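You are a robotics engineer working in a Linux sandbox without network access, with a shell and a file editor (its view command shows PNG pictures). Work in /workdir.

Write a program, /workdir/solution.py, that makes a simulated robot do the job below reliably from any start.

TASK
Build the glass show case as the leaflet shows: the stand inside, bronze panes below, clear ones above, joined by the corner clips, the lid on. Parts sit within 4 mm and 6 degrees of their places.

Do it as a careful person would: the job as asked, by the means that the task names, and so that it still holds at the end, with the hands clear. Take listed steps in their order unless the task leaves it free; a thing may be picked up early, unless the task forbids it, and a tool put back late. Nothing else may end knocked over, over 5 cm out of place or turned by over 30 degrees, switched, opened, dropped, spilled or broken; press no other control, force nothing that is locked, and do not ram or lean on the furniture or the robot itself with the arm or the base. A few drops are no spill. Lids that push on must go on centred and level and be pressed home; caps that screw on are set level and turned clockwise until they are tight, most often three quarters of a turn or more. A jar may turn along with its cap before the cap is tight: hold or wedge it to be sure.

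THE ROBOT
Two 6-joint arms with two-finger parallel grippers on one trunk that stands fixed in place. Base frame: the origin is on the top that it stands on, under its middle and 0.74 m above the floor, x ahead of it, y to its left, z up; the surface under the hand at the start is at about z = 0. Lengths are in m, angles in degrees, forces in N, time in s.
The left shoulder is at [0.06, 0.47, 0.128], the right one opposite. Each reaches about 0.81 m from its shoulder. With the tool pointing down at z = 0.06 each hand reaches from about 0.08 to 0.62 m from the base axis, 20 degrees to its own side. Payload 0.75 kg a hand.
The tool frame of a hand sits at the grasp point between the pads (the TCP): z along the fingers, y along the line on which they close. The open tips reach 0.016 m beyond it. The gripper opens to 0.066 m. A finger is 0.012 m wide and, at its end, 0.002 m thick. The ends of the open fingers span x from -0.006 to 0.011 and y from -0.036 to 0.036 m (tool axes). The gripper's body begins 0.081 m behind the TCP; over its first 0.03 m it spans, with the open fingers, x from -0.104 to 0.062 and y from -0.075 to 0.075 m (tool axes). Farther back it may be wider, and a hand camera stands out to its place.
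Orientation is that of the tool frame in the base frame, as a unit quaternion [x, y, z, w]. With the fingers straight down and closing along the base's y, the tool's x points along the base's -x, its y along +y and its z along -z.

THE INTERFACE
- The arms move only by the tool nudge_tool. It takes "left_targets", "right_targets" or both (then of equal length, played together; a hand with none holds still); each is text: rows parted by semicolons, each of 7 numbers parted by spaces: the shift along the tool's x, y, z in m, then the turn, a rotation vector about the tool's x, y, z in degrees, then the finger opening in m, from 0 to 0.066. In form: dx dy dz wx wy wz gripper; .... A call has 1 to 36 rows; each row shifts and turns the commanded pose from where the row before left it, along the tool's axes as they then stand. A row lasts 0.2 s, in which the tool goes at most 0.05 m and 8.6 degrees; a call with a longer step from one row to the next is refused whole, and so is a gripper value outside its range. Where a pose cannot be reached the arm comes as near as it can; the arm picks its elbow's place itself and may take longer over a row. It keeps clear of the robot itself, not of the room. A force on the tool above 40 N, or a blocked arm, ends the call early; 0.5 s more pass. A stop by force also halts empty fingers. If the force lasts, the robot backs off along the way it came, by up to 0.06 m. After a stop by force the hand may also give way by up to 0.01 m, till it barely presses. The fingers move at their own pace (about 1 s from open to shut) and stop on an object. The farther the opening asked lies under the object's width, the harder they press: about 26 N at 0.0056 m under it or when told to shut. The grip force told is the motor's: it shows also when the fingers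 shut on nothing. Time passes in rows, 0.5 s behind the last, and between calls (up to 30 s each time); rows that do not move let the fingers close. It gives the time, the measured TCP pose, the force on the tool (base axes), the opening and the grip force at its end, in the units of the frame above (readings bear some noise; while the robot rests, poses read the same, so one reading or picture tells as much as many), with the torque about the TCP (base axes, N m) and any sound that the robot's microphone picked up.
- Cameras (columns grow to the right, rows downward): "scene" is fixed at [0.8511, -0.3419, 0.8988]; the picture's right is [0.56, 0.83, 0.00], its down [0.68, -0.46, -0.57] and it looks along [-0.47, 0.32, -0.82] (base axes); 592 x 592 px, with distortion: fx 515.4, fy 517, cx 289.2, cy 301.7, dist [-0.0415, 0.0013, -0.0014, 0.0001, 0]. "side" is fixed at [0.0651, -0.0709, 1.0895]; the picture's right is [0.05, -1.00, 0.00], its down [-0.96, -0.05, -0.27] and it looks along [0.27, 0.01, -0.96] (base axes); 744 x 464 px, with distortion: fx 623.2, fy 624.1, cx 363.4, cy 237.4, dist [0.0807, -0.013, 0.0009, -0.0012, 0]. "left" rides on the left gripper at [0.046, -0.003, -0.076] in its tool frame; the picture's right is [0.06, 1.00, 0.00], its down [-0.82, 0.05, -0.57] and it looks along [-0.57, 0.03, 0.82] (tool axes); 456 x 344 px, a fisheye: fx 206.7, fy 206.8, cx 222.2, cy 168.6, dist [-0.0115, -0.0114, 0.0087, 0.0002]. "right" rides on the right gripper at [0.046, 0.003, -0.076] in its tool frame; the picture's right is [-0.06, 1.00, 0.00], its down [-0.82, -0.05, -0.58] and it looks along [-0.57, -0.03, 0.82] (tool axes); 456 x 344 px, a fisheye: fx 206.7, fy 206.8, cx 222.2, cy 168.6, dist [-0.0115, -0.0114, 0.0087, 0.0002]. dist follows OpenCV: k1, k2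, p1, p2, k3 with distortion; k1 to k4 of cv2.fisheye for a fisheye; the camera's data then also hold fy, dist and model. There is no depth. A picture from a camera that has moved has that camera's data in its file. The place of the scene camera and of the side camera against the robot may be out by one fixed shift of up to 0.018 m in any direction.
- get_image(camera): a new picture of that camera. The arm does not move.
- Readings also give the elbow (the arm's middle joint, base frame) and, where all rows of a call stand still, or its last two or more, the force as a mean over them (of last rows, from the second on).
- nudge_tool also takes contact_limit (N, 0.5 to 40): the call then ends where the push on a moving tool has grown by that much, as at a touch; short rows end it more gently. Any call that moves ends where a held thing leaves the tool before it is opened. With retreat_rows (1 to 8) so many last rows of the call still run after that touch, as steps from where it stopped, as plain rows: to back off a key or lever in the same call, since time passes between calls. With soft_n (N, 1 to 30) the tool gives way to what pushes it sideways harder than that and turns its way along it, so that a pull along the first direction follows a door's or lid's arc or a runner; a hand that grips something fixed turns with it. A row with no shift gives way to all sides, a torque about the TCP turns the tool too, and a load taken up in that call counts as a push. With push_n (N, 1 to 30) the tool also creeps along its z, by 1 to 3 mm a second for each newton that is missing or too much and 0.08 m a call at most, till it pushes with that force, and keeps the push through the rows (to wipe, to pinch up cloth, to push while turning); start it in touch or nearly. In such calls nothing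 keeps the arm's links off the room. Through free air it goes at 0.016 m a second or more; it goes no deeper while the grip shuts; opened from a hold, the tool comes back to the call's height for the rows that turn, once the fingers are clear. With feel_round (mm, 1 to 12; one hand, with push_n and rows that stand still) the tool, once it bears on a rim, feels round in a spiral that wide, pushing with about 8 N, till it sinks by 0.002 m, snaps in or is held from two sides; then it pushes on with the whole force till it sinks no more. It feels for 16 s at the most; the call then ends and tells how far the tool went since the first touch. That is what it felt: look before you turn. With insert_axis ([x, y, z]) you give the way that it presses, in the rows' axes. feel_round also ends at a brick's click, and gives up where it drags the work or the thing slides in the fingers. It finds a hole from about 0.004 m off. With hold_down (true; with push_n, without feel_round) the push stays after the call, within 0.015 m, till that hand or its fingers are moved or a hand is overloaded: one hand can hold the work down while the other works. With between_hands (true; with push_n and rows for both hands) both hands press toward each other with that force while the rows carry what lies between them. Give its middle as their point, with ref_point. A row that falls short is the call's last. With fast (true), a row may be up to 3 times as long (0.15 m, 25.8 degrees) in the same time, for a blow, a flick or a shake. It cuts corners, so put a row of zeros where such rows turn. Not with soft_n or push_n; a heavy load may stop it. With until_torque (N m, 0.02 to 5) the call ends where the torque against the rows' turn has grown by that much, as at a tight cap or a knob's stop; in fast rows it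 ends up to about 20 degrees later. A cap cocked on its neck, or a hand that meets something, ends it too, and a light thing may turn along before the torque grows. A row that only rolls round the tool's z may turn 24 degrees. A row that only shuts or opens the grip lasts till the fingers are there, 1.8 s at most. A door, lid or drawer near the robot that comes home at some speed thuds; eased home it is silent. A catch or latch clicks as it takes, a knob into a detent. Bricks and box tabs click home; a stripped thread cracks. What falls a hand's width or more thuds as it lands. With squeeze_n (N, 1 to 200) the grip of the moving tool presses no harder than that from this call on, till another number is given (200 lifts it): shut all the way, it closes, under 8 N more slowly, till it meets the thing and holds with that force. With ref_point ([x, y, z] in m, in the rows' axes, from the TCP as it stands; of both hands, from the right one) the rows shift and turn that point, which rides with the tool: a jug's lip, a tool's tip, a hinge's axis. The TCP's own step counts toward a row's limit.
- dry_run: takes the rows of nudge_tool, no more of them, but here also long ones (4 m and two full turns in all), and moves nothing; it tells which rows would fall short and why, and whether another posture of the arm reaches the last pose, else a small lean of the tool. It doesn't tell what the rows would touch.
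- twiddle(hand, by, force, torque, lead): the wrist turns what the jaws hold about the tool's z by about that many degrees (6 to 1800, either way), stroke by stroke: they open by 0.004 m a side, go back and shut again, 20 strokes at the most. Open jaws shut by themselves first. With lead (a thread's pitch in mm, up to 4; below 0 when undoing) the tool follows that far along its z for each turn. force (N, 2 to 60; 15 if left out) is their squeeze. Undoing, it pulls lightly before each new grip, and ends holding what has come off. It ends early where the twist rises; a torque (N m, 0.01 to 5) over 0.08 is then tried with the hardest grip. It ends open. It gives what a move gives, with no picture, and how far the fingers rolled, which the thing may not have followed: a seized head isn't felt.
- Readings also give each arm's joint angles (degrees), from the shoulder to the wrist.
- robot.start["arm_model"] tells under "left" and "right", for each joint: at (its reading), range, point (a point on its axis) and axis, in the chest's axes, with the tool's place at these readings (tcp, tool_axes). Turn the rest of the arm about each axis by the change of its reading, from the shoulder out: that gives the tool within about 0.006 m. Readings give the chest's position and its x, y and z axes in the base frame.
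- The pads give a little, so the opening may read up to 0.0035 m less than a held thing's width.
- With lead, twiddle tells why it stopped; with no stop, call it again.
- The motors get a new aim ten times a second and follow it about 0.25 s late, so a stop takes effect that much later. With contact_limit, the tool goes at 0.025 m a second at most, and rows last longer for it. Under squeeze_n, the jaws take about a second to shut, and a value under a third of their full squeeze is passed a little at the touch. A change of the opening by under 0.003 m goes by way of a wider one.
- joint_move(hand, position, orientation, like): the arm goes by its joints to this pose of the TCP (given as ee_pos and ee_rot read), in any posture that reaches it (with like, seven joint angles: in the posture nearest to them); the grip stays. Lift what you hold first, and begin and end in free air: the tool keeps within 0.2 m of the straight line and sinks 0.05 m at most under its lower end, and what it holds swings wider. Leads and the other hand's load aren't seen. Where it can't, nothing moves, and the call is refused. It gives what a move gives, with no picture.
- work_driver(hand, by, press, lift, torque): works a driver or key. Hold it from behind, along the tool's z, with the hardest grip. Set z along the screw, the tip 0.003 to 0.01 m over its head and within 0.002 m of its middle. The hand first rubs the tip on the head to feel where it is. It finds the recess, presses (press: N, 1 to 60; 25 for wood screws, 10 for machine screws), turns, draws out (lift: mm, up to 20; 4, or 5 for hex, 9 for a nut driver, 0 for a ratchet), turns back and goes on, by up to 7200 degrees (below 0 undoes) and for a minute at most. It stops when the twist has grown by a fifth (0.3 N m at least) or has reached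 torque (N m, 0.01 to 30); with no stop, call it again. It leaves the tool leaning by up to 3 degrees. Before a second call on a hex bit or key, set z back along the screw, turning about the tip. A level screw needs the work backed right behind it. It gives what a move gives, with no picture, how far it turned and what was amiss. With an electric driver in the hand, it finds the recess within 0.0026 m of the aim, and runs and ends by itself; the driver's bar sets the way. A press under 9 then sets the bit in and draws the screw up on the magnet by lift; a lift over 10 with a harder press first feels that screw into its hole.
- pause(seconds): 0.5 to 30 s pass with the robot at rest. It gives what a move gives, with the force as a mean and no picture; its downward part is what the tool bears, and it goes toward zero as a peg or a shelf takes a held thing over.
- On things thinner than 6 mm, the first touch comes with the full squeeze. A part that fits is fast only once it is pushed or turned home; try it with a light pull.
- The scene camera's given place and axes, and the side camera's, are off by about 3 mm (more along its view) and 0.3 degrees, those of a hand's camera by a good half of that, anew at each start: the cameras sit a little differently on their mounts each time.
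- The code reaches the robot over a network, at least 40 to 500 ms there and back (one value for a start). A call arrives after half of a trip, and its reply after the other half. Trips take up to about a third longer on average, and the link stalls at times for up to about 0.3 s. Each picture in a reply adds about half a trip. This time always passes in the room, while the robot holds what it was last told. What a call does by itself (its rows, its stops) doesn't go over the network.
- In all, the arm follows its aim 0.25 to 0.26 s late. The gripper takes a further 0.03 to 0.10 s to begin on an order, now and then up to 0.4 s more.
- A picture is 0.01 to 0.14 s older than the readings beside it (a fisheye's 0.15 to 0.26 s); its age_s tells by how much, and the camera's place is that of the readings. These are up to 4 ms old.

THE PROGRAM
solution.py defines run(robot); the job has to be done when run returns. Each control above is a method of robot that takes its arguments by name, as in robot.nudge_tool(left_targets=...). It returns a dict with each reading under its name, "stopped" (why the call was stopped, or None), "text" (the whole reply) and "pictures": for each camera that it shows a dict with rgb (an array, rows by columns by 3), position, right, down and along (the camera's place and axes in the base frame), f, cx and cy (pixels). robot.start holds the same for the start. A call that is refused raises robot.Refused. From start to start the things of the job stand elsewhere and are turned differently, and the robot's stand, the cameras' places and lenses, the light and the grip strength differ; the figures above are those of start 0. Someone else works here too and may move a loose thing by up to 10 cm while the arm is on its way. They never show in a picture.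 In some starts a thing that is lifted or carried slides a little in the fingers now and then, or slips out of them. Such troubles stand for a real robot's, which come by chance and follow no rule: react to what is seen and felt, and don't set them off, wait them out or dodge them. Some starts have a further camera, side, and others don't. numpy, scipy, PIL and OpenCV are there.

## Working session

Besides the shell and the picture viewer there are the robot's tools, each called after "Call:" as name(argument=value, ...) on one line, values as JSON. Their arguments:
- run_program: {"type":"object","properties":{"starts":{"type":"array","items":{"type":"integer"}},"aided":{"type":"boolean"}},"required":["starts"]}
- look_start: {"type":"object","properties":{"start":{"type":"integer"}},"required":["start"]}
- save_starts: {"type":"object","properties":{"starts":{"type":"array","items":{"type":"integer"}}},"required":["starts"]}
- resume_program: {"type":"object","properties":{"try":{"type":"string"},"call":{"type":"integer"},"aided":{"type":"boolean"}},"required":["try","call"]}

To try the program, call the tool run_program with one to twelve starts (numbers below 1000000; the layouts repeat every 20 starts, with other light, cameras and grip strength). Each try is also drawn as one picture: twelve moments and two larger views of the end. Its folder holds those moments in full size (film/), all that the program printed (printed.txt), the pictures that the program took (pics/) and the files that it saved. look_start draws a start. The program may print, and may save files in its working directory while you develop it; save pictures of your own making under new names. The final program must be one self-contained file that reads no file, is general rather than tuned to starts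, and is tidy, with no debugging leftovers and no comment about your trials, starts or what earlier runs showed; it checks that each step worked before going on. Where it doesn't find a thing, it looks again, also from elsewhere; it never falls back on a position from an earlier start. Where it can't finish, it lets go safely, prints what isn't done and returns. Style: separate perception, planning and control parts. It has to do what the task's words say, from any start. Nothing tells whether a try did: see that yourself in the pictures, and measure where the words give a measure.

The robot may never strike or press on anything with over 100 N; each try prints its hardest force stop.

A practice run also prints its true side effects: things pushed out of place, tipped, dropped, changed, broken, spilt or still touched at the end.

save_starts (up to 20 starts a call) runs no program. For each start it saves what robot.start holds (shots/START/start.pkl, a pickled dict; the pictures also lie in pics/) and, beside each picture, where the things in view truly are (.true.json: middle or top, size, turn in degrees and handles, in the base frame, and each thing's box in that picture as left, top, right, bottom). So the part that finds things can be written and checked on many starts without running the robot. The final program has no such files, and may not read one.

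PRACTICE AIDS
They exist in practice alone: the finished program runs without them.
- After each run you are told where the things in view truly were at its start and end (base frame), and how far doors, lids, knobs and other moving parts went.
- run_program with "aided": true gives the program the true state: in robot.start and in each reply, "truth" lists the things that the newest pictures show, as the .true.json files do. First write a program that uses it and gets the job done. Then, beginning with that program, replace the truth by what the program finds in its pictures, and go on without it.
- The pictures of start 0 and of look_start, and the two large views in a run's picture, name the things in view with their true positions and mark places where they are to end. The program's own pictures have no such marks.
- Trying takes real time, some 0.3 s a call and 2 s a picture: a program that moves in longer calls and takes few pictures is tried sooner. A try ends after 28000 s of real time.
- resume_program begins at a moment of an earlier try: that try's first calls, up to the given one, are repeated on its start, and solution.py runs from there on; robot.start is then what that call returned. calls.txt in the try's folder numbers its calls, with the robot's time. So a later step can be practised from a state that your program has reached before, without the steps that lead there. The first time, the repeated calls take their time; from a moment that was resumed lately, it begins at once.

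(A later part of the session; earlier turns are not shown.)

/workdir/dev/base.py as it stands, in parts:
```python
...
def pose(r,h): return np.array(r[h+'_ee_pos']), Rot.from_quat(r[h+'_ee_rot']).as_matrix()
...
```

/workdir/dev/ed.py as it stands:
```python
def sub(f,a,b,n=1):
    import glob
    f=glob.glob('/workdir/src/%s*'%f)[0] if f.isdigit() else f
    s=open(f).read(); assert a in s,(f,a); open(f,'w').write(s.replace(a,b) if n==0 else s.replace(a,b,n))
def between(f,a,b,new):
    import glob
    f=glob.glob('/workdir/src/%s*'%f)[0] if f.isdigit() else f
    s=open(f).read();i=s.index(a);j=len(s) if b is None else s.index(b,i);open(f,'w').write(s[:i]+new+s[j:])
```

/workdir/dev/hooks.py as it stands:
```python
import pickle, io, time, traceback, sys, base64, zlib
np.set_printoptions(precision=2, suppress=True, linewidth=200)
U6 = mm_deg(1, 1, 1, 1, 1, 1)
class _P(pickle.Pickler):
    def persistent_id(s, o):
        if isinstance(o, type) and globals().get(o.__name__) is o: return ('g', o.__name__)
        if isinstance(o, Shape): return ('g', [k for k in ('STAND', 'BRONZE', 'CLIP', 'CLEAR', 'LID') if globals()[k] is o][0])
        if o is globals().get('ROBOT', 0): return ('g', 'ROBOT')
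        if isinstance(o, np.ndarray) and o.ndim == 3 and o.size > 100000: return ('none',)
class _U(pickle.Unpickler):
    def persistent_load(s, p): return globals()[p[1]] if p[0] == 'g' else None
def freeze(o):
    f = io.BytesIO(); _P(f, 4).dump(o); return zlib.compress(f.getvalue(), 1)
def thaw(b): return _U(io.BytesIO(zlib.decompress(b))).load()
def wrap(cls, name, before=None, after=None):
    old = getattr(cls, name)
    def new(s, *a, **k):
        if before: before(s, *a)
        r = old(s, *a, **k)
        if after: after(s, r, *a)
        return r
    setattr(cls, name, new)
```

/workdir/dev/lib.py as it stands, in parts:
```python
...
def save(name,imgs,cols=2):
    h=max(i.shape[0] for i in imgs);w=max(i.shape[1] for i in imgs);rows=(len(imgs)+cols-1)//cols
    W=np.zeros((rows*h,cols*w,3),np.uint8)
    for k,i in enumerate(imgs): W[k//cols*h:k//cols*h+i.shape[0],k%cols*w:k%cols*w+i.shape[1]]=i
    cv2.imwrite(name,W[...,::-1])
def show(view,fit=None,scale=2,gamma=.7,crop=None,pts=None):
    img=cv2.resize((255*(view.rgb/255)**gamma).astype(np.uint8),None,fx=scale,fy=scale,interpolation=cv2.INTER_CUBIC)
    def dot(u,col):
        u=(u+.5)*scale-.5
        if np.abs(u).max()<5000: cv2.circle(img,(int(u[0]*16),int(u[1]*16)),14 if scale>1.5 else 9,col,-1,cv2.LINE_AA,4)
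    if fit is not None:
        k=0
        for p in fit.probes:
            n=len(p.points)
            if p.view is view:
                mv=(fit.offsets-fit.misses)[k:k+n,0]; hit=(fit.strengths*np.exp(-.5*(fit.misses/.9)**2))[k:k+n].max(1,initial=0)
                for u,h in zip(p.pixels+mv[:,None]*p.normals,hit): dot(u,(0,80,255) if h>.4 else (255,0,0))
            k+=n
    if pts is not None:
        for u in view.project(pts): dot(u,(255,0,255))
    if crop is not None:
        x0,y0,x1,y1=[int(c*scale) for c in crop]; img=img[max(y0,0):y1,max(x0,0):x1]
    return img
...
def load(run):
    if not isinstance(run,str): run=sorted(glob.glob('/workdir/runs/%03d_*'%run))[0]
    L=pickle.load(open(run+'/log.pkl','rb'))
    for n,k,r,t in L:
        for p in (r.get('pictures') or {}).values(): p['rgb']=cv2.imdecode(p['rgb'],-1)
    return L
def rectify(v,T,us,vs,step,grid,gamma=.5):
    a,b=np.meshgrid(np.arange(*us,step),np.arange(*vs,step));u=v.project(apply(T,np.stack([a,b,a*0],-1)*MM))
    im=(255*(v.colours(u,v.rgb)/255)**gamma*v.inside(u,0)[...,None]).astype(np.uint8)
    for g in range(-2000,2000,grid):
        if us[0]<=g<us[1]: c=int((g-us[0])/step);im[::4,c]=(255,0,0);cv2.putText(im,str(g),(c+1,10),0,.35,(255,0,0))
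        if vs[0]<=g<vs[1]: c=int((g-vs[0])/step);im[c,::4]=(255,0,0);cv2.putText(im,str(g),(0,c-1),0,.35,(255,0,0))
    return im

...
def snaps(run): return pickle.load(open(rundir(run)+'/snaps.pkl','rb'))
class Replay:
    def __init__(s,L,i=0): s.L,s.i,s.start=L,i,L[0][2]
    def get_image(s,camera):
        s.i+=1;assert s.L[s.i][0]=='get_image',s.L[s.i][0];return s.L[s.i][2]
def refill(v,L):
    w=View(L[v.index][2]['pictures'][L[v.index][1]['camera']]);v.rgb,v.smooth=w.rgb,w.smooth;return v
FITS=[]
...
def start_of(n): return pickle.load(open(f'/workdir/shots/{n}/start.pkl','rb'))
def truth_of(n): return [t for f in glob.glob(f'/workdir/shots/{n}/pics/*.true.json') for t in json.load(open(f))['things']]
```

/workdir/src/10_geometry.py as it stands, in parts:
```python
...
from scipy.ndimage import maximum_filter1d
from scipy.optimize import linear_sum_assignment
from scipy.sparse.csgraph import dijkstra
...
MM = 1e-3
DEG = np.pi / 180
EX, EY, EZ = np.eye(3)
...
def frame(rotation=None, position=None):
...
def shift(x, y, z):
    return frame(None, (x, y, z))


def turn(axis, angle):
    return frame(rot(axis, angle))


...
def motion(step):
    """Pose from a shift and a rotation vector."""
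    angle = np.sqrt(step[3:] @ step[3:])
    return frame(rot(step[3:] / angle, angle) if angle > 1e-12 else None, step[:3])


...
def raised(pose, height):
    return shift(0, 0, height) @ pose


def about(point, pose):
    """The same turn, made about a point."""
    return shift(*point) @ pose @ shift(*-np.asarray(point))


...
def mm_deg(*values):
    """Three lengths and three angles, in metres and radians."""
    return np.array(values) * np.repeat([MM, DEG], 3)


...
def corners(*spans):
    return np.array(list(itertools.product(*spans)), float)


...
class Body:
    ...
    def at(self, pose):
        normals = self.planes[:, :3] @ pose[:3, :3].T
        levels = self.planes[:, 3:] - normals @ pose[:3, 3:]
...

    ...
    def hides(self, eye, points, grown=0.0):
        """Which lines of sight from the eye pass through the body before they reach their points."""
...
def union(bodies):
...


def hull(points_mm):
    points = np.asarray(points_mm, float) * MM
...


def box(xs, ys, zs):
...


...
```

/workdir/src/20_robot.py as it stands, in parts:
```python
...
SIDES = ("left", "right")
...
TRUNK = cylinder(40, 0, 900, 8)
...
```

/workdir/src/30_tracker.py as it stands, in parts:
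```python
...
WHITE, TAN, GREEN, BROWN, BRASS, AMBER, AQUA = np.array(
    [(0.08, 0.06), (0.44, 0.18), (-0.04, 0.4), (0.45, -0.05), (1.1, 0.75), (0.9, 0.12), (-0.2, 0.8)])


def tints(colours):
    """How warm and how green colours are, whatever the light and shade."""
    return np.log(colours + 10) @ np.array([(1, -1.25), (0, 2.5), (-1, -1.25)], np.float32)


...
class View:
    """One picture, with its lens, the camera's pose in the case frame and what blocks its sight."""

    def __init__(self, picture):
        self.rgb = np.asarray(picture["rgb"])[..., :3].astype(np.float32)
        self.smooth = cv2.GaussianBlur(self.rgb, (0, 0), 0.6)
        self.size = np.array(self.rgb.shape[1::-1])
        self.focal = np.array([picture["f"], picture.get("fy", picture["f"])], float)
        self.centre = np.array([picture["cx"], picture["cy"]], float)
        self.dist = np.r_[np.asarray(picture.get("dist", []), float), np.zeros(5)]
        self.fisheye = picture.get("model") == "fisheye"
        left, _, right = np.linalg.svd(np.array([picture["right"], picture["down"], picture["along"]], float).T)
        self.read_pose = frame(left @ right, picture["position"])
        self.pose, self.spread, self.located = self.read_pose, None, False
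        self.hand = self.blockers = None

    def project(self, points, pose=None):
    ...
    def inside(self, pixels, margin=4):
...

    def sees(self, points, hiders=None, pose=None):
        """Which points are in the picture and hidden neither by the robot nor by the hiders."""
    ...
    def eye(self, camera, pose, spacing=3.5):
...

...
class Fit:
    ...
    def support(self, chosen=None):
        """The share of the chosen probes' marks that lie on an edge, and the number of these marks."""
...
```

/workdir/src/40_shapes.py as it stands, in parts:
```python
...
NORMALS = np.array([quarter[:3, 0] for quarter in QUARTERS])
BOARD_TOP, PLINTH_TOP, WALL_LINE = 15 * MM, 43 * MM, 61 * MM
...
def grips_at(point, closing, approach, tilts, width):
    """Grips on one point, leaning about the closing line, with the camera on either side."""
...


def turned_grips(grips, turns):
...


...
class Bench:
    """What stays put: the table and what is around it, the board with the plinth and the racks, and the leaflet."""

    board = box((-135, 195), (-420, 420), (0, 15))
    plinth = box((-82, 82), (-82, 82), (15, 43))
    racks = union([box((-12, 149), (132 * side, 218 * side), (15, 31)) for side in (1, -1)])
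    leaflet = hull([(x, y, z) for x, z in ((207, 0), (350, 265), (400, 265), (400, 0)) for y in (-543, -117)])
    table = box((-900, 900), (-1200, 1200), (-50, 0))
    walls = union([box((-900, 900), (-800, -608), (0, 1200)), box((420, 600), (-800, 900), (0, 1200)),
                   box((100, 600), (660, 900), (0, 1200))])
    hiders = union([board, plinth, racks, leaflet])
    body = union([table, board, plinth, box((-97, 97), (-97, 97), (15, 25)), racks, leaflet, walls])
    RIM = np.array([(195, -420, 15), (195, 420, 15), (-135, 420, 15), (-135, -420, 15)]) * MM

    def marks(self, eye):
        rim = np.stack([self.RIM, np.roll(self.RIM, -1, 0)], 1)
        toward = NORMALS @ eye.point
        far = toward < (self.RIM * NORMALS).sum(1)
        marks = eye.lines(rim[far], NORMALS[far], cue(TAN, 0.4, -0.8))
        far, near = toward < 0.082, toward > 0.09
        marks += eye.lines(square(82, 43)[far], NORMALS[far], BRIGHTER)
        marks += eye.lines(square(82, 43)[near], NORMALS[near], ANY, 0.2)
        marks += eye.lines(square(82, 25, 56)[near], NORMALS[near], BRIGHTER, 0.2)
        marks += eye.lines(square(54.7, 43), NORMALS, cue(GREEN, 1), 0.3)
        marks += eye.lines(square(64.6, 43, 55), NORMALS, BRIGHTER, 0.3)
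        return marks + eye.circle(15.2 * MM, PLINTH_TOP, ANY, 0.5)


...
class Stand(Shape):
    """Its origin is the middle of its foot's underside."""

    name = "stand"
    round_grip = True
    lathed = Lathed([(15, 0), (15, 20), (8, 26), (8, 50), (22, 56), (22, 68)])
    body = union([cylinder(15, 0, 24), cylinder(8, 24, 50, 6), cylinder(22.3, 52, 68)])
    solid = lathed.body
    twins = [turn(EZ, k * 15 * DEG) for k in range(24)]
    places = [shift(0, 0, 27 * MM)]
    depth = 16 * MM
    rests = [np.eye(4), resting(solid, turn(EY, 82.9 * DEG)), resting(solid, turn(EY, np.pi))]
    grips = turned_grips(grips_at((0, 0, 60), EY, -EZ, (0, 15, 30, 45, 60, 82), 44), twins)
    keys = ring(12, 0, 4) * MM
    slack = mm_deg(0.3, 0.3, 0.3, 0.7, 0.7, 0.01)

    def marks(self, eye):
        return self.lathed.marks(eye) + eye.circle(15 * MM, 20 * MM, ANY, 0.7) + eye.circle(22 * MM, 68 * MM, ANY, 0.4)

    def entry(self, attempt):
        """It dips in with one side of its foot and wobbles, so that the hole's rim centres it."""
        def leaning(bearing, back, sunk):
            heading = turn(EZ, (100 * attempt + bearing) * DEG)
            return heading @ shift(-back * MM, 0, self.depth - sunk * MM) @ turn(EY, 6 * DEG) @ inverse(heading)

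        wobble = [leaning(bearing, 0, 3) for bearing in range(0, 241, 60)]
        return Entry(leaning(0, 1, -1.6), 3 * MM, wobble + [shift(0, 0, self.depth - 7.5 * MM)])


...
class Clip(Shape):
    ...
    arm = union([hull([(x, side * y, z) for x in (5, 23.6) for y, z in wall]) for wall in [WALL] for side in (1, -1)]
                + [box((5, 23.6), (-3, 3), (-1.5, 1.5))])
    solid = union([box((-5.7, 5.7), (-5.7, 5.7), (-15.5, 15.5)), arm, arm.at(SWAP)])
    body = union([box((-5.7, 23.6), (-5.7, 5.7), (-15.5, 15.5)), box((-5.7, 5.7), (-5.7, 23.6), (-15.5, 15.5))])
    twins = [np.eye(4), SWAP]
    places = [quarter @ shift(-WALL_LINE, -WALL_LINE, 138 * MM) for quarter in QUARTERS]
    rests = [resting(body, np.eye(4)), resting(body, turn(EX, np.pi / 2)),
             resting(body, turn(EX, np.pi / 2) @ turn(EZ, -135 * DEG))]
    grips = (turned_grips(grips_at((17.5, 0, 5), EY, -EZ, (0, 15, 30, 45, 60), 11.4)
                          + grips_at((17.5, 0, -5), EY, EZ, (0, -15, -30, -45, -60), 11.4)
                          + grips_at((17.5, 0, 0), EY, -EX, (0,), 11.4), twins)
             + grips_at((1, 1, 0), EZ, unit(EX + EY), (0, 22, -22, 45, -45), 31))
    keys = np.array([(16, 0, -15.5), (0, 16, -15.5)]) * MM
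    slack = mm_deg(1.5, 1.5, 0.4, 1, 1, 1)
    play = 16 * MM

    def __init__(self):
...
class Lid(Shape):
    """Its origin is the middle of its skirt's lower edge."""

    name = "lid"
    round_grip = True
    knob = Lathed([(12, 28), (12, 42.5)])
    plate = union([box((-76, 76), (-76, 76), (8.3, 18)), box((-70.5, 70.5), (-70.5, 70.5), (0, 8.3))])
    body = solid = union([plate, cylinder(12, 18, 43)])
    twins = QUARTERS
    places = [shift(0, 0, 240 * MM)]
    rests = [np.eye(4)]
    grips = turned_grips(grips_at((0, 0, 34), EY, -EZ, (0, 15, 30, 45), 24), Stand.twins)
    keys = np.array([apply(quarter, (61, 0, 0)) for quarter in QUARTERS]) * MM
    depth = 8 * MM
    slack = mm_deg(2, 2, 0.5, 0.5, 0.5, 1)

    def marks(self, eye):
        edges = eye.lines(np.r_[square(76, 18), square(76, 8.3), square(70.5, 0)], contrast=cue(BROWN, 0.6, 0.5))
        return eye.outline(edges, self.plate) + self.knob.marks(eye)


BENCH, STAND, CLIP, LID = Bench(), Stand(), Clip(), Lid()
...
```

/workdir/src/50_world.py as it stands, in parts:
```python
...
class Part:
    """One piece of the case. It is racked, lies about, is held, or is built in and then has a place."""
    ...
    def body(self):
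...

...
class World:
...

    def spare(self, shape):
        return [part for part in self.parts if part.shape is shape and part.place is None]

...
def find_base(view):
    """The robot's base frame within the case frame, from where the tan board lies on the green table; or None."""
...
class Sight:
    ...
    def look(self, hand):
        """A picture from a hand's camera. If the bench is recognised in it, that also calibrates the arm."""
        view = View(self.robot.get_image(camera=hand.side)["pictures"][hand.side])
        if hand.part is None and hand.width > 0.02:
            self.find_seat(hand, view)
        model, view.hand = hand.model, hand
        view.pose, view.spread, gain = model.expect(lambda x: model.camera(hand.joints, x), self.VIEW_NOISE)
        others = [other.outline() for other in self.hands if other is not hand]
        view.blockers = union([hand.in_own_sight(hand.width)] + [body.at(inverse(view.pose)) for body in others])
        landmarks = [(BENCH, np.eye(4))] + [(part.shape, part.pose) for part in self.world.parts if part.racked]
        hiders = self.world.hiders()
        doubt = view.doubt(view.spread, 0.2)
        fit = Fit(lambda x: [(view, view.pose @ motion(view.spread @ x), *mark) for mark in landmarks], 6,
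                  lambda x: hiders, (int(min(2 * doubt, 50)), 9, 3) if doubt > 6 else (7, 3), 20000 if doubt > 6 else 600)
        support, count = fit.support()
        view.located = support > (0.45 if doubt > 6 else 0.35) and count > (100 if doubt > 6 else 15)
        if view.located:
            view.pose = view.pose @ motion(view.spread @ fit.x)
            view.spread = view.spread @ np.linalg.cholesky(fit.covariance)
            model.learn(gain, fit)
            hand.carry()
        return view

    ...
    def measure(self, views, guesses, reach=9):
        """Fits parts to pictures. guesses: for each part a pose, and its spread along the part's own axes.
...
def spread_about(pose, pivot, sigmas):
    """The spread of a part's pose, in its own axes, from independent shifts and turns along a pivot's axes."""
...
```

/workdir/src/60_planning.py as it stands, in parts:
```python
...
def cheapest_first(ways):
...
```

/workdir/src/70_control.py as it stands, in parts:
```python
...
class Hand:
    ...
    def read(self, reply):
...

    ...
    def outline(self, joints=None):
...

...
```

View /workdir/v/a.png

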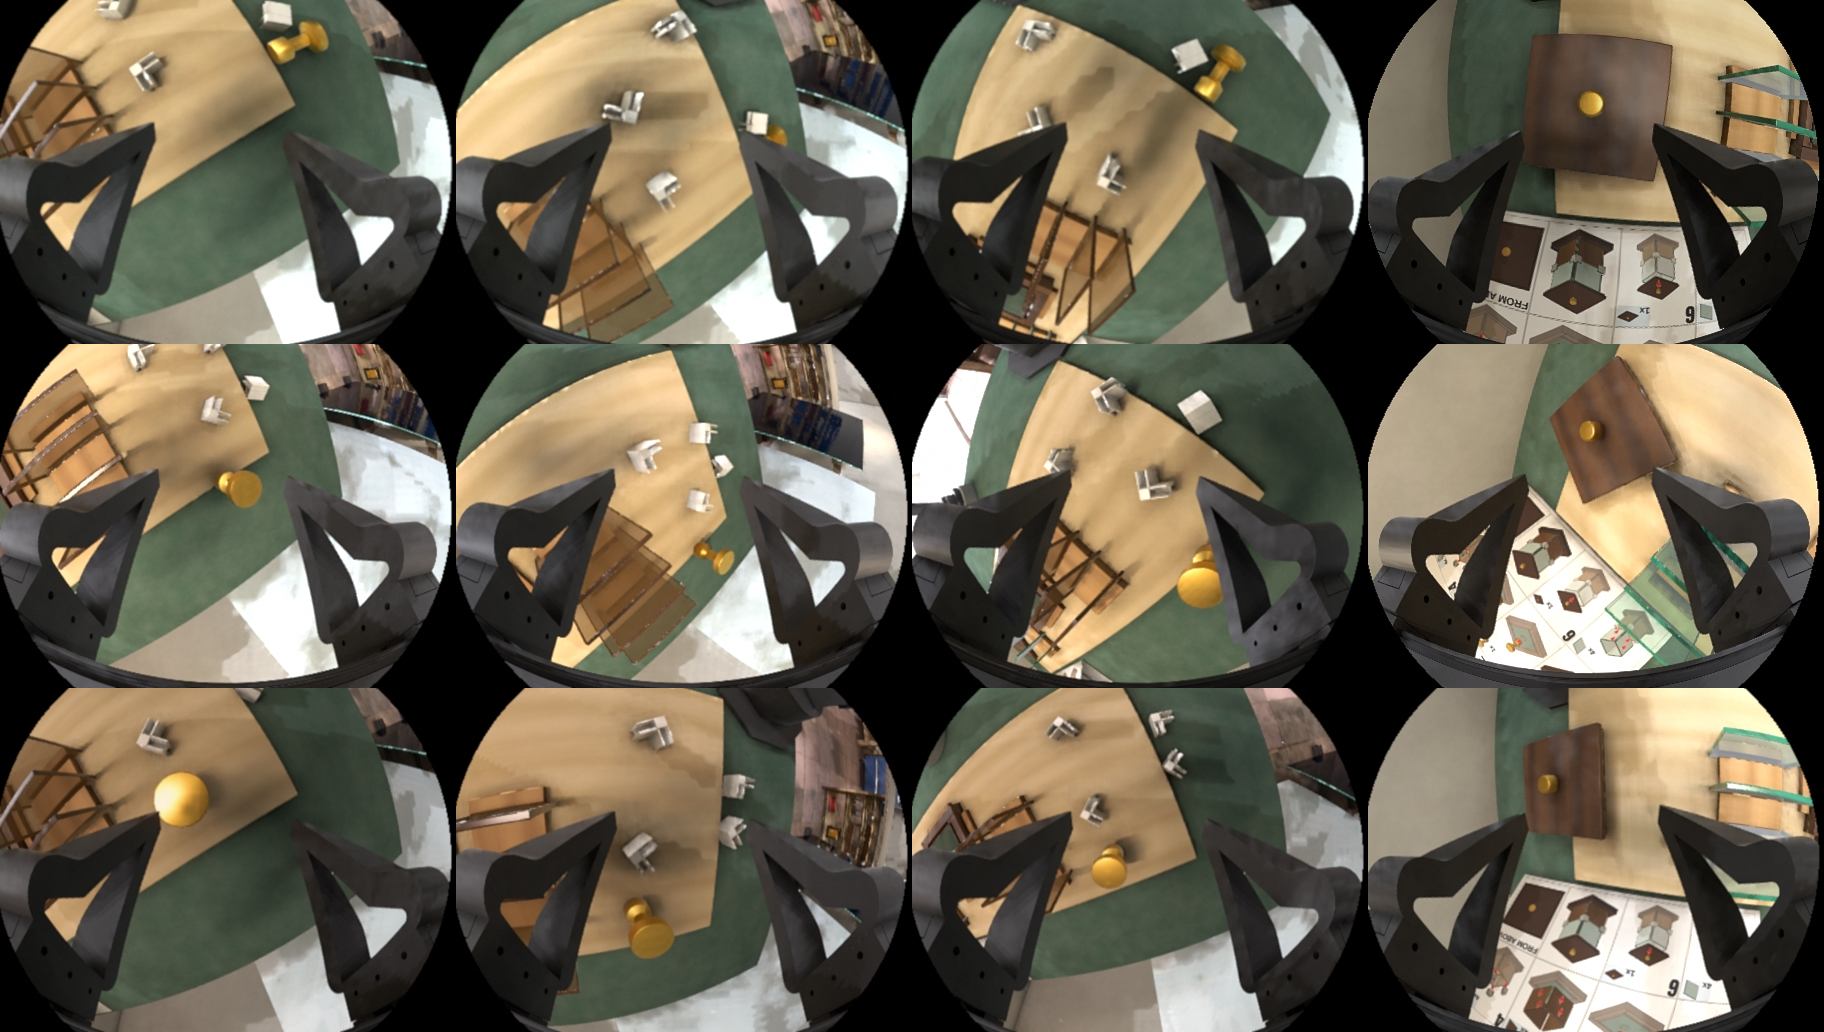

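```bash
cd /workdir; cat > dev/t.py <<'E'
exec(open('dev/lib.py').read())
ROBOT=None
ims=[]
for n in (20,41,149,213):
    d=f'runs/016_start{n}';L=load(d)
    v=View(L[0][2]['pictures']['scene']);T=L[0][2]['truth'];pl=[t for t in T if t['name']=='case plinth'][0]['centre'];print(pl)
    ims.append(rectify(v,np.eye(4),(-200,800),(-800,900),2.5,100,.6))
    print([ (t['name'],np.round(t['centre'],3),t.get('size')) for t in T if t['name'] not in('corner clip',) and 'pane' not in t['name']])
save('v/a.png',ims,4)
E
python3 dev/t.py
```

```text
[0.305, 0.0, 0.029]
[('display stand', array([0.55, 0.35, 0.02]), [0.044, 0.044, 0.068]), ('case lid', array([ 0.36, -0.41,  0.04]), [0.152, 0.152, 0.043]), ('case plinth', array([0.3 , 0.  , 0.03]), [0.164, 0.164, 0.028]), ('show case job board', array([0.34, 0.  , 0.02]), [0.84, 0.33, 0.031])]
[0.255, -0.05, 0.029]
[('display stand', array([0.38, 0.41, 0.02]), [0.044, 0.044, 0.068]), ('case lid', array([ 0.31, -0.42,  0.04]), [0.152, 0.152, 0.043]), ('show case leaflet', array([ 0.56, -0.38,  0.13]), [0.42, 0.193, 0.265]), ('case plinth', array([ 0.26, -0.05,  0.03]), [0.164, 0.164, 0.028])]
[0.255, -0.05, 0.029]
[('display stand', array([0.39, 0.25, 0.05]), [0.044, 0.044, 0.068]), ('case lid', array([ 0.3 , -0.48,  0.03]), [0.152, 0.152, 0.043]), ('case plinth', array([ 0.26, -0.05,  0.03]), [0.164, 0.164, 0.028]), ('show case job board', array([ 0.28, -0.05,  0.02]), [0.84, 0.33, 0.031])]
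[0.255, -0.05, 0.029]
[('display stand', array([0.39, 0.24, 0.05]), [0.044, 0.044, 0.068]), ('case lid', array([ 0.3 , -0.4 ,  0.04]), [0.152, 0.152, 0.043]), ('show case leaflet', array([ 0.57, -0.36,  0.13]), [0.42, 0.193, 0.265]), ('case plinth', array([ 0.26, -0.05,  0.03]), [0.164, 0.164, 0.028])]
```

View /workdir/v/a.png

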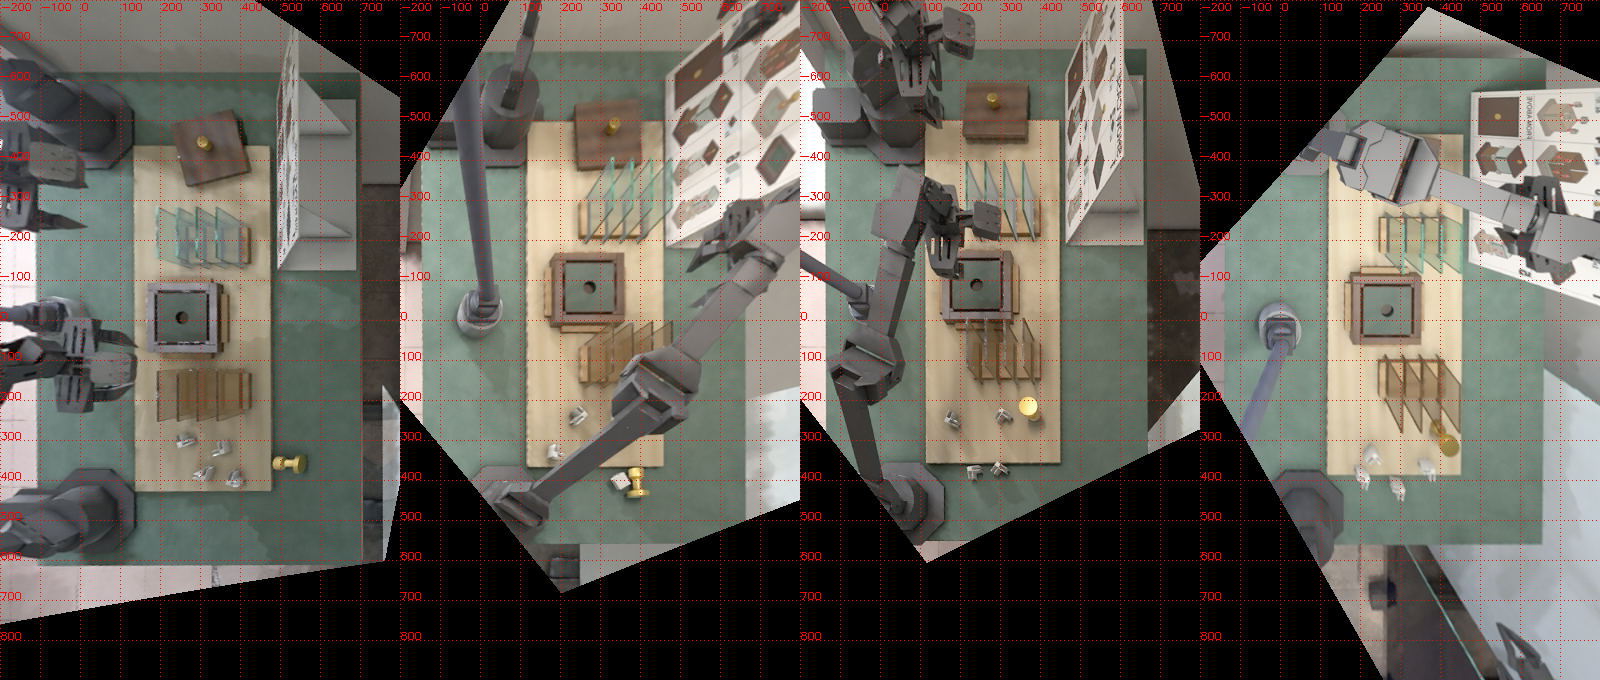

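```bash
cd /workdir; cat > dev/t.py <<'E'
exec(open('dev/ed.py').read())
sub('30','''    [(0.08, 0.06), (0.44, 0.18), (-0.04, 0.4), (0.45, -0.05), (1.1, 0.75), (0.9, 0.12), (-0.2, 0.8)])


def tints(colours):
    """How warm and how green colours are, whatever the light and shade."""
    return np.log(colours + 10) @ np.array([(1, -1.25), (0, 2.5), (-1, -1.25)], np.float32)
''','''    [(0.08, 0.06), (0.44, 0.18), (0.01, 0.45), (0.45, -0.05), (1.1, 0.75), (0.9, 0.12), (-0.2, 0.8)])
TINT_AXES = np.array([(1, -1.25), (0, 2.5), (-1, -1.25)], np.float32)


def tints(colours):
    """How warm and how green colours are, whatever the light and shade."""
    return np.log(colours + 10) @ TINT_AXES


def white_balance(picture):
    """The gains on red, green and blue that give a camera's tan board and green table their usual tints."""
    colours = cv2.blur(np.asarray(picture["rgb"])[..., :3].astype(np.float32), (3, 3))[::2, ::2].reshape(-1, 3)
    found, edges = tints(colours[colours.max(1) < 240]), np.arange(-0.255, 0.26, 0.01)
    tan, green = (cv2.GaussianBlur(np.histogram2d(*(found - tint).T, [edges, edges])[0], (0, 0), 2.5) for tint in (TAN, GREEN))
    casts = corners(edges[:-1] + 0.005, edges[:-1] + 0.005)
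    scores = np.log(tan + 0.2).ravel() + np.log(green + 0.2).ravel() - ((casts / (0.2, 0.1)) ** 2).sum(1) / 2
    return np.exp(-casts[scores.argmax()] @ np.linalg.pinv(TINT_AXES)).astype(np.float32)
''')
sub('30','''    def __init__(self, picture):
        self.rgb = np.asarray(picture["rgb"])[..., :3].astype(np.float32)
''','''    def __init__(self, picture, gains=None):
        self.gains = white_balance(picture) if gains is None else gains
        self.rgb = (np.asarray(picture["rgb"])[..., :3] + np.float32(10)) * self.gains - 10
''')
sub('50','''view = View(self.robot.get_image(camera=hand.side)["pictures"][hand.side])''','''view = View(self.robot.get_image(camera=hand.side)["pictures"][hand.side], hand.lens.gains)''')
sub('/workdir/dev/lib.py',"w=View(L[v.index][2]['pictures'][L[v.index][1]['camera']]);","c=L[v.index][1]['camera'];w=View(L[v.index][2]['pictures'][c],getattr(v,'gains',None) if hasattr(v,'gains') else white_balance(L[0][2]['pictures'][c]));")
sub('/workdir/dev/lib.py',"(255*(view.rgb/255)**gamma)","(255*(view.rgb.clip(0,255)/255)**gamma)")
sub('/workdir/dev/lib.py',"(v.colours(u,v.rgb)/255)","(v.colours(u,v.rgb).clip(0,255)/255)")
sub('40',"leaflet = hull([(x, y, z) for x, z in ((207, 0), (350, 265), (400, 265), (400, 0)) for y in (-543, -117)])","leaflet = hull([(x, y, z) for x, z in ((200, 0), (345, 270), (410, 270), (410, 0)) for y in (-570, -95)])")
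E
python3 dev/t.py; cat > dev/t.py <<'E'
exec(open('dev/lib.py').read())
ROBOT=None
gx,gy=np.meshgrid(np.arange(-.125,.19,.008),np.arange(-.41,.41,.008));P=np.c_[gx.ravel(),gy.ravel(),gx.ravel()*0+.015]
P=P[(np.abs(P[:,1])>.24)|(P[:,0]<-.1)|(P[:,0]>.16)]
def stat(v):
    s=v.sees(P,BENCH.hiders);c=v.colours(v.project(P[s]))
    return '%s %3d'%(np.median(tints(c),0),np.median(c.mean(1))) if s.sum()>50 else '-'
for d in sorted(glob.glob('runs/016_*')):
    L=load(d);S=snaps(d);T=L[0][2]['truth'];pl=[t for t in T if t['name']=='case plinth'][0]['centre']
    v=View(L[0][2]['pictures']['scene']);t0=time.time();b=find_base(v)
    o=[d[9:],'%.1fs'%(time.time()-t0),(b[:2,3]+pl[:2])/MM,'%.2f'%FITS[-1].support()[0],stat(v)]
    s=[b for t,i,b in S if t=='views']
    if s:
        B,V=thaw(s[0])
        for k in (2,3,6,7): v=V[k];refill(v,L);o.append(stat(v))
    print(*o)
for n in range(20):
    s=start_of(n);T=truth_of(n);pl=[t for t in T if t['name']=='case plinth'][0]['centre'];o=[n]
    for c in('scene','side'):
        v=View(s['pictures'][c]);b=find_base(v);o+=[None if b is None else (b[:2,3]+pl[:2])/MM,'%.2f'%FITS[-1].support()[0],stat(v)]
    for c in SIDES:
        v=View(s['pictures'][c]);v.pose=shift(-pl[0],-pl[1],0)@v.pose;o.append(stat(v))
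    print(*o)
E
python3 dev/t.py
```

```text
start106 0.6s [8.14 3.13] 0.75 [0.48 0.2 ] 134 [0.44 0.17] 122 [0.47 0.19] 116 [0.42 0.19] 164 [0.44 0.18] 127
start128 0.5s [0.78 8.52] 0.73 [0.44 0.18] 108 [0.43 0.19] 157 [0.43 0.18] 154 [0.44 0.19] 138 [0.46 0.17] 125
start149 0.5s [-1.15 11.28] 0.65 [0.45 0.17] 103 [0.44 0.18] 134 [0.45 0.19] 126 [0.42 0.17] 193 [0.44 0.17] 158
start170 0.5s [-5.86 -0.52] 0.81 [0.44 0.18]  69
start192 0.6s [-3.11  3.01] 0.67 [0.45 0.18]  97 [0.45 0.18] 132 [0.45 0.18] 151 [0.42 0.18] 190 [0.43 0.16] 142
start20 0.7s [14.36  1.28] 0.69 [0.43 0.16]  94 [0.41 0.15] 115 [0.43 0.16]  91 [0.42 0.16] 163 [0.44 0.14] 121
start213 0.6s [ 3.23 -4.12] 0.76 [0.42 0.17] 146 [0.44 0.17] 160 [0.45 0.19] 153 [0.41 0.16] 136 [0.4  0.16] 125
start237 0.6s [-9.35 10.38] 0.65 [0.39 0.18] 152 [0.44 0.16] 120 [0.46 0.18] 108 [0.41 0.19] 165 [0.46 0.18] 151
start259 0.6s [-3.56  9.09] 0.69 [0.4  0.19] 157 [0.42 0.19] 196 [0.43 0.2 ] 199 [0.36 0.19] 198 [0.45 0.17] 128
start41 0.5s [9.03 2.35] 0.70 [0.44 0.17] 116 [0.43 0.19] 168 [0.45 0.19] 162 [0.41 0.18] 147 [0.39 0.16] 111
start62 0.5s [4.63 9.43] 0.76 [0.42 0.17]  92 [0.41 0.19] 174 [0.44 0.18] 147 [0.41 0.17] 167 [0.4  0.15] 186
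start84 0.5s [ 5.82 20.41] 0.64 [0.46 0.18] 131 [0.47 0.18] 125 [0.46 0.18] 115 [0.44 0.17] 178 [0.43 0.17] 150
0 [2.5  4.77] 0.79 [0.39 0.17] 183 [-5.99  3.08] 0.57 [0.31 0.16] 152 [0.33 0.17] 152 [0.3  0.18] 175
1 [14.01  9.91] 0.79 [0.43 0.18] 103 [2.33 0.74] 0.57 [0.28 0.19] 138 [0.38 0.18] 142 [0.44 0.18] 121
2 [-12.21   5.01] 0.82 [0.42 0.16] 131 [-9.07 -6.16] 0.55 [0.39 0.14] 118 [0.35 0.16] 135 [0.37 0.14] 119
3 [-7.03  0.49] 0.81 [0.42 0.16] 112 [-5.26 -2.21] 0.66 [0.42 0.16]  82 [0.44 0.18] 101 [0.42 0.16]  68
4 [ 7.54 18.76] 0.80 [0.43 0.18] 127 [-2.81 10.66] 0.49 [0.42 0.17] 136 [0.35 0.17] 147 [0.45 0.18] 125
5 [-3.78 -1.46] 0.82 [0.43 0.18] 131 [-5.89  6.51] 0.69 [0.44 0.17] 103 [0.4  0.17] 152 [0.33 0.19] 124
6 [-8.46 -0.9 ] 0.63 [0.42 0.16]  89 [-7.03 -0.98] 0.50 [0.42 0.18] 144 [0.32 0.15] 131 [0.37 0.17] 139
7 [ -5.69 -13.79] 0.76 [0.4  0.16] 124 [-8.96 -7.07] 0.59 [0.43 0.17] 124 [0.3  0.17] 119 [0.4  0.17] 164
8 [12.02  1.49] 0.78 [0.33 0.18] 179 [9.7  4.27] 0.56 [0.38 0.16] 135 [0.4  0.16] 143 [0.44 0.18] 141
9 [-6.88  3.61] 0.80 [0.45 0.19] 101 [-6.3  -0.97] 0.61 [0.43 0.17] 147 [0.42 0.17] 124 [0.42 0.18] 166
10 [5.8  9.77] 0.69 [0.45 0.18] 116 [2.63 4.39] 0.50 [0.4  0.15] 115 [0.39 0.17] 127 [0.43 0.16]  92
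11 [-1.85 -8.45] 0.86 [0.44 0.19] 128 [-2.7  -7.75] 0.72 [0.43 0.17] 117 [0.46 0.18] 111 [0.42 0.17] 153
12 [0.11 3.1 ] 0.84 [0.43 0.17] 140 [ -1.54 -11.26] 0.71 [0.43 0.17] 124 [0.34 0.16] 160 [0.39 0.17] 150
13 [-6.01 -9.69] 0.67 [0.34 0.2 ] 123 [-9.59  3.1 ] 0.70 [0.39 0.2 ] 155 [0.29 0.23] 176 [0.41 0.17] 111
14 [-3.89  3.96] 0.55 [0.43 0.17] 111 [-2.11 11.04] 0.46 [0.42 0.16] 119 [0.34 0.18] 110 [0.41 0.17] 137
15 [-2.17 -3.06] 0.78 [0.44 0.18] 107 [-5.27 -3.76] 0.75 [0.43 0.18] 125 [0.41 0.17] 106 [0.43 0.19] 109
16 [-2.94 11.93] 0.70 [0.43 0.17] 129 [-4.45  9.28] 0.65 [0.45 0.17] 110 [0.41 0.15] 141 [0.42 0.18] 172
17 [ 0.48 13.55] 0.81 [0.44 0.18] 102 [0.89 8.33] 0.69 [0.46 0.18] 135 [0.47 0.18] 130 [0.44 0.19] 136
18 [5.32 8.41] 0.79 [0.45 0.18] 126 [12.36  1.93] 0.52 [0.4  0.14] 136 [0.34 0.16] 148 [0.36 0.17] 156
19 [ 1.35 -9.03] 0.63 [0.51 0.21] 107 [-5.62 -4.16] 0.57 [0.41 0.16]  85 [0.39 0.17] 105 [0.46 0.19]  88
```

```bash
cd /workdir; cat > src/55_search.py <<'E'


def ground_under(points):
    """The height of the board or the table under each point."""
    low, high = BENCH.RIM.min(0)[:2], BENCH.RIM.max(0)[:2]
    return BOARD_TOP * ((points[..., :2] > low) & (points[..., :2] < high)).all(-1)


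def settled(shape, pose):
    """A pose that stands on z = 0, raised and tilted until it rests on the board, the table or both."""
    points = shape.body.at(pose).points
    feet = points[points[:, 2] < MM]
    feet = (feet + np.linspace(0, 1, 25)[:, None, None, None] * (feet[:, None] - feet)).reshape(-1, 3)
    heights, middle = ground_under(feet), feet.mean(0) * (1, 1, 0)
    if np.ptp(heights) == 0:
        return raised(pose, heights[0])
    rows = np.c_[(feet - middle)[:, :2], np.ones(len(feet))]
    along_x, along_y, height = linprog((0, 0, 1), -rows, -heights, bounds=[(-0.4, 0.4)] * 2 + [(0, None)]).x
    return raised(about(middle, motion(np.array([0, 0, 0, along_y, -along_x, 0]))), height) @ pose


class Clues:
    """What the colours in one picture tell about loose parts, where nothing known is in the way."""

    PALETTE = np.array([WHITE, TAN, GREEN, BROWN, BRASS], np.float32)
    STRIDE = 2

    def __init__(self, view, known):
        self.view, self.eye = view, view.pose[:3, 3]
        self.distances = np.linalg.norm(tints(view.smooth)[..., None, :] - self.PALETTE, axis=-1)
        light, tan = view.smooth.mean(-1), self.distances.argmin(-1) == 1
        self.distances[..., 0] += np.clip(1 - light / (0.45 * np.percentile(np.r_[light[tan], 150], 70)), 0, 1)
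        pixels = np.stack(np.meshgrid(*(np.arange(0.5, size, self.STRIDE) for size in view.size)), -1)
        rays = view.rays(pixels)
        self.floor = self.eye + rays * (BOARD_TOP + MM - self.eye[2]) / np.minimum(rays[..., 2:], -1e-3)
        self.open = (np.abs(self.floor[..., :2]) < BENCH.TABLE).all(-1) & view.inside(pixels)
        if view.blockers is not None:
            self.cover(view.blockers.at(view.pose))
        self.cover(known)

    def cover(self, body):
        self.open[self.open] = ~body.hides(self.eye, self.floor[self.open], 2 * MM)

    def evidence(self, shape):
        """For each pixel, from -1 to 1, whether it has the shape's colours; and whether it counts at all."""
        own = np.isin(self.PALETTE[:, 0], np.float32(shape.tints)[:, 0])
        margin = self.distances[..., ~own].min(-1) - self.distances[..., own].min(-1)
        counts = cv2.resize(self.open.astype(np.float32), tuple(self.view.size))
        return np.dstack([np.clip(margin / 0.1, -1, 1) * counts, counts])

    def on_level(self, evidence, points):
        pixels = self.view.project(points)
        return self.view.colours(pixels, evidence) * self.view.inside(pixels)[..., None]

    def shadow(self, body, centre, cell, half):
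        """The body's outline as the camera sees it, on a square grid that lies level about a centre."""
        rays = body.points - self.eye
        points = self.eye + rays * (centre[2] - self.eye[2]) / np.minimum(rays[:, 2:], -1e-3)
        cells = np.rint(16 * np.clip((points - centre)[:, :2] / cell + half, -999, 999)).astype(np.int32)
        image = np.zeros((2 * half + 1,) * 2, np.float32)
        for piece in np.split(cells, body.first_points[1:]):
            cv2.fillConvexPoly(image, cv2.convexHull(piece), 1, shift=4)
        return image


def level_grid(centre, cell, half_x, half_y):
    x, y = np.meshgrid(np.arange(-half_x, half_x + 1), np.arange(-half_y, half_y + 1))
    return centre + cell * np.stack([x, y, 0 * x], -1)


class Search:
    """Looks for loose parts of one shape in some pictures: first by colour, then by outline, then by edges."""

    HALF, RANGE = 45, 16

    def __init__(self, sight, clues, shape):
        self.sight, self.shape, self.clues = sight, shape, clues
        self.evidence = [each.evidence(shape) for each in clues]
        self.size = np.ptp(shape.body.points, axis=0).max()
        self.cell = self.size / 30

    def spots(self, count):
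        """The places where most of the shape's colour is seen."""
        cell = 4 * MM
        points = level_grid(np.zeros(3), cell, *(BENCH.TABLE / cell).astype(int))
        points[..., 2] = ground_under(points) + 16 * MM
        votes = sum(each.on_level(evidence, points) for each, evidence in zip(self.clues, self.evidence))
        votes = cv2.GaussianBlur(votes, (0, 0), min(0.3 * self.size, 0.03) / cell)
        share = votes[..., 0] / (votes[..., 1] + 0.4)
        peaks = (share == cv2.dilate(share, np.ones((7, 7)))) & (share > -0.3) & (votes[..., 0] + votes[..., 1] > 0.3)
        return points[peaks][np.argsort(-share[peaks])[:count]]

    def patches(self, centre, half):
        grid = level_grid(centre, self.cell, half, half)
        return [each.on_level(evidence, grid) for each, evidence in zip(self.clues, self.evidence)]

    def outlines(self, pose, centre):
        solid = self.shape.solid.at(pose)
        return [each.shadow(solid, centre, self.cell, self.HALF) for each in self.clues]

    def poses(self, spot):
        """Poses near a spot whose outlines cover most of the colour, the best first."""
        patches = [np.ascontiguousarray(patch[..., 0]) for patch in self.patches(spot, self.HALF + self.RANGE)]
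        found = []
        for rest, turns in zip(self.shape.rests, self.shape.turns):
            scores, poses = [], []
            for yaw in np.arange(0, turns, 10) * DEG:
                flat = shift(*spot[:2], 0) @ turn(EZ, yaw) @ rest
                outlines = self.outlines(settled(self.shape, flat), spot)
                total = sum(cv2.matchTemplate(patch, outline, cv2.TM_CCORR) for patch, outline in zip(patches, outlines))
                _, score, _, cells = cv2.minMaxLoc(total)
                scores.append(score)
                poses.append(shift(*(np.array(cells) - self.RANGE) * self.cell, 0) @ flat)
            peaks = np.flatnonzero(scores == maximum_filter1d(scores, 5, mode="wrap"))
            found += [(-scores[index], poses[index]) for index in peaks]
        return [settled(self.shape, pose) for _, pose in cheapest_first(found)[:4]]

    def overlap(self, pose):
        """The sum of the evidence within the shape's outlines, and the area of these outlines that counts."""
        centre = self.shape.body.at(pose).points.mean(0)
        pairs = zip(self.patches(centre, self.HALF), self.outlines(pose, centre))
        return sum((patch * outline[..., None]).sum((0, 1)) for patch, outline in pairs) / 30 ** 2

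    def refined(self, pose):
        part, points = Part(self.shape, pose), self.shape.body.at(pose).points
        near_edge = np.ptp(ground_under(points + 8 * MM * NORMALS[:, None])) > 0
        sigmas = mm_deg(2, 2, 1.5, 3, 3, 5) if near_edge else mm_deg(2, 2, 0.5, 0.5, 0.5, 5)
        views = [each.view for each in self.clues if each.view.sees(points).any()]
        return self.sight.measure(views, {part: (pose, spread_about(pose, frame(None, points.mean(0)), sigmas))}, 12)[part]

    def best(self):
        """The likeliest part that is not yet known, or None."""
        for spot in self.spots(4):
            poses = self.poses(spot)
            evidence, area = self.overlap(poses[0])
            if evidence > 0.15 * area + 0.1:
                findings = [self.refined(pose) for pose in poses]
                merits = [self.overlap(each.pose)[0] / area + 2 * each.support for each in findings]
                if max(merits) > 1:
                    return Part(self.shape, findings[np.argmax(merits)].pose)
        return None
E
cat > dev/t.py <<'E'
exec(open('dev/ed.py').read())
sub('10','from scipy.optimize import linear_sum_assignment','from scipy.optimize import linear_sum_assignment, linprog')
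sub('40','''    RIM = np.array(''','''    TABLE = np.array([0.385, 0.595])
    RIM = np.array(''')
sub('40','''    hiders = union([board, plinth, racks, leaflet])''','''    fittings = union([box((-97, 97), (-97, 97), (15, 25)), plinth, racks, leaflet])
    hiders = union([board, plinth, racks, leaflet])''')
sub('40','''    body = union([table, board, plinth, box((-97, 97), (-97, 97), (15, 25)), racks, leaflet, walls])''','''    body = union([table, board, fittings, walls])''')
sub('40','''    grips = turned_grips(grips_at((0, 0, 60)''','''    turns = (10, 360, 10)
    tints = [BRASS]
    grips = turned_grips(grips_at((0, 0, 60)''')
sub('40','''    grips = (turned_grips(grips_at((17.5''','''    turns = (360, 360, 360)
    tints = [WHITE]
    grips = (turned_grips(grips_at((17.5''')
sub('40','''    rests = [np.eye(4)]
''','''    rests = [np.eye(4)]
    turns = (90,)
    tints = [BROWN, BRASS]
''')
sub('50','''    def spare(self, shape):''','''    def known(self, without=()):
        """Everything that may be seen on the board and the table, apart from the robot's arms."""
        parts = [part.shape.solid.at(part.pose) for part in self.parts if part not in without]
        return union([BENCH.fittings, TRUNK.at(self.base)] + parts)

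    def spare(self, shape):''')
E
python3 dev/t.py; cat > dev/t.py <<'E'
exec(open('dev/lib.py').read())
ROBOT=None
ims=[]
for n,ks in ((41,(3,4,5,7)),(259,(3,4,5,7)),(149,(3,4,5,7))):
    d=f'runs/016_start{n}';L=load(d);B,V=thaw([b for t,i,b in snaps(d) if t=='views'][0])
    for k in ks:
        t0=time.time();c=Clues(refill(V[k],L),B.world.known());e=[c.evidence(s)[...,0] for s in(CLIP,STAND,LID)];print('%.2f'%(time.time()-t0),end=' ')
        ims.append((127+127*np.dstack(e)).astype(np.uint8))
save('v/a.png',ims,4)
E
python3 dev/t.py
```

```text
0.51 0.32 0.37 0.40 0.40 0.35 0.32 0.27 0.32 0.27 0.27 0.24 
```

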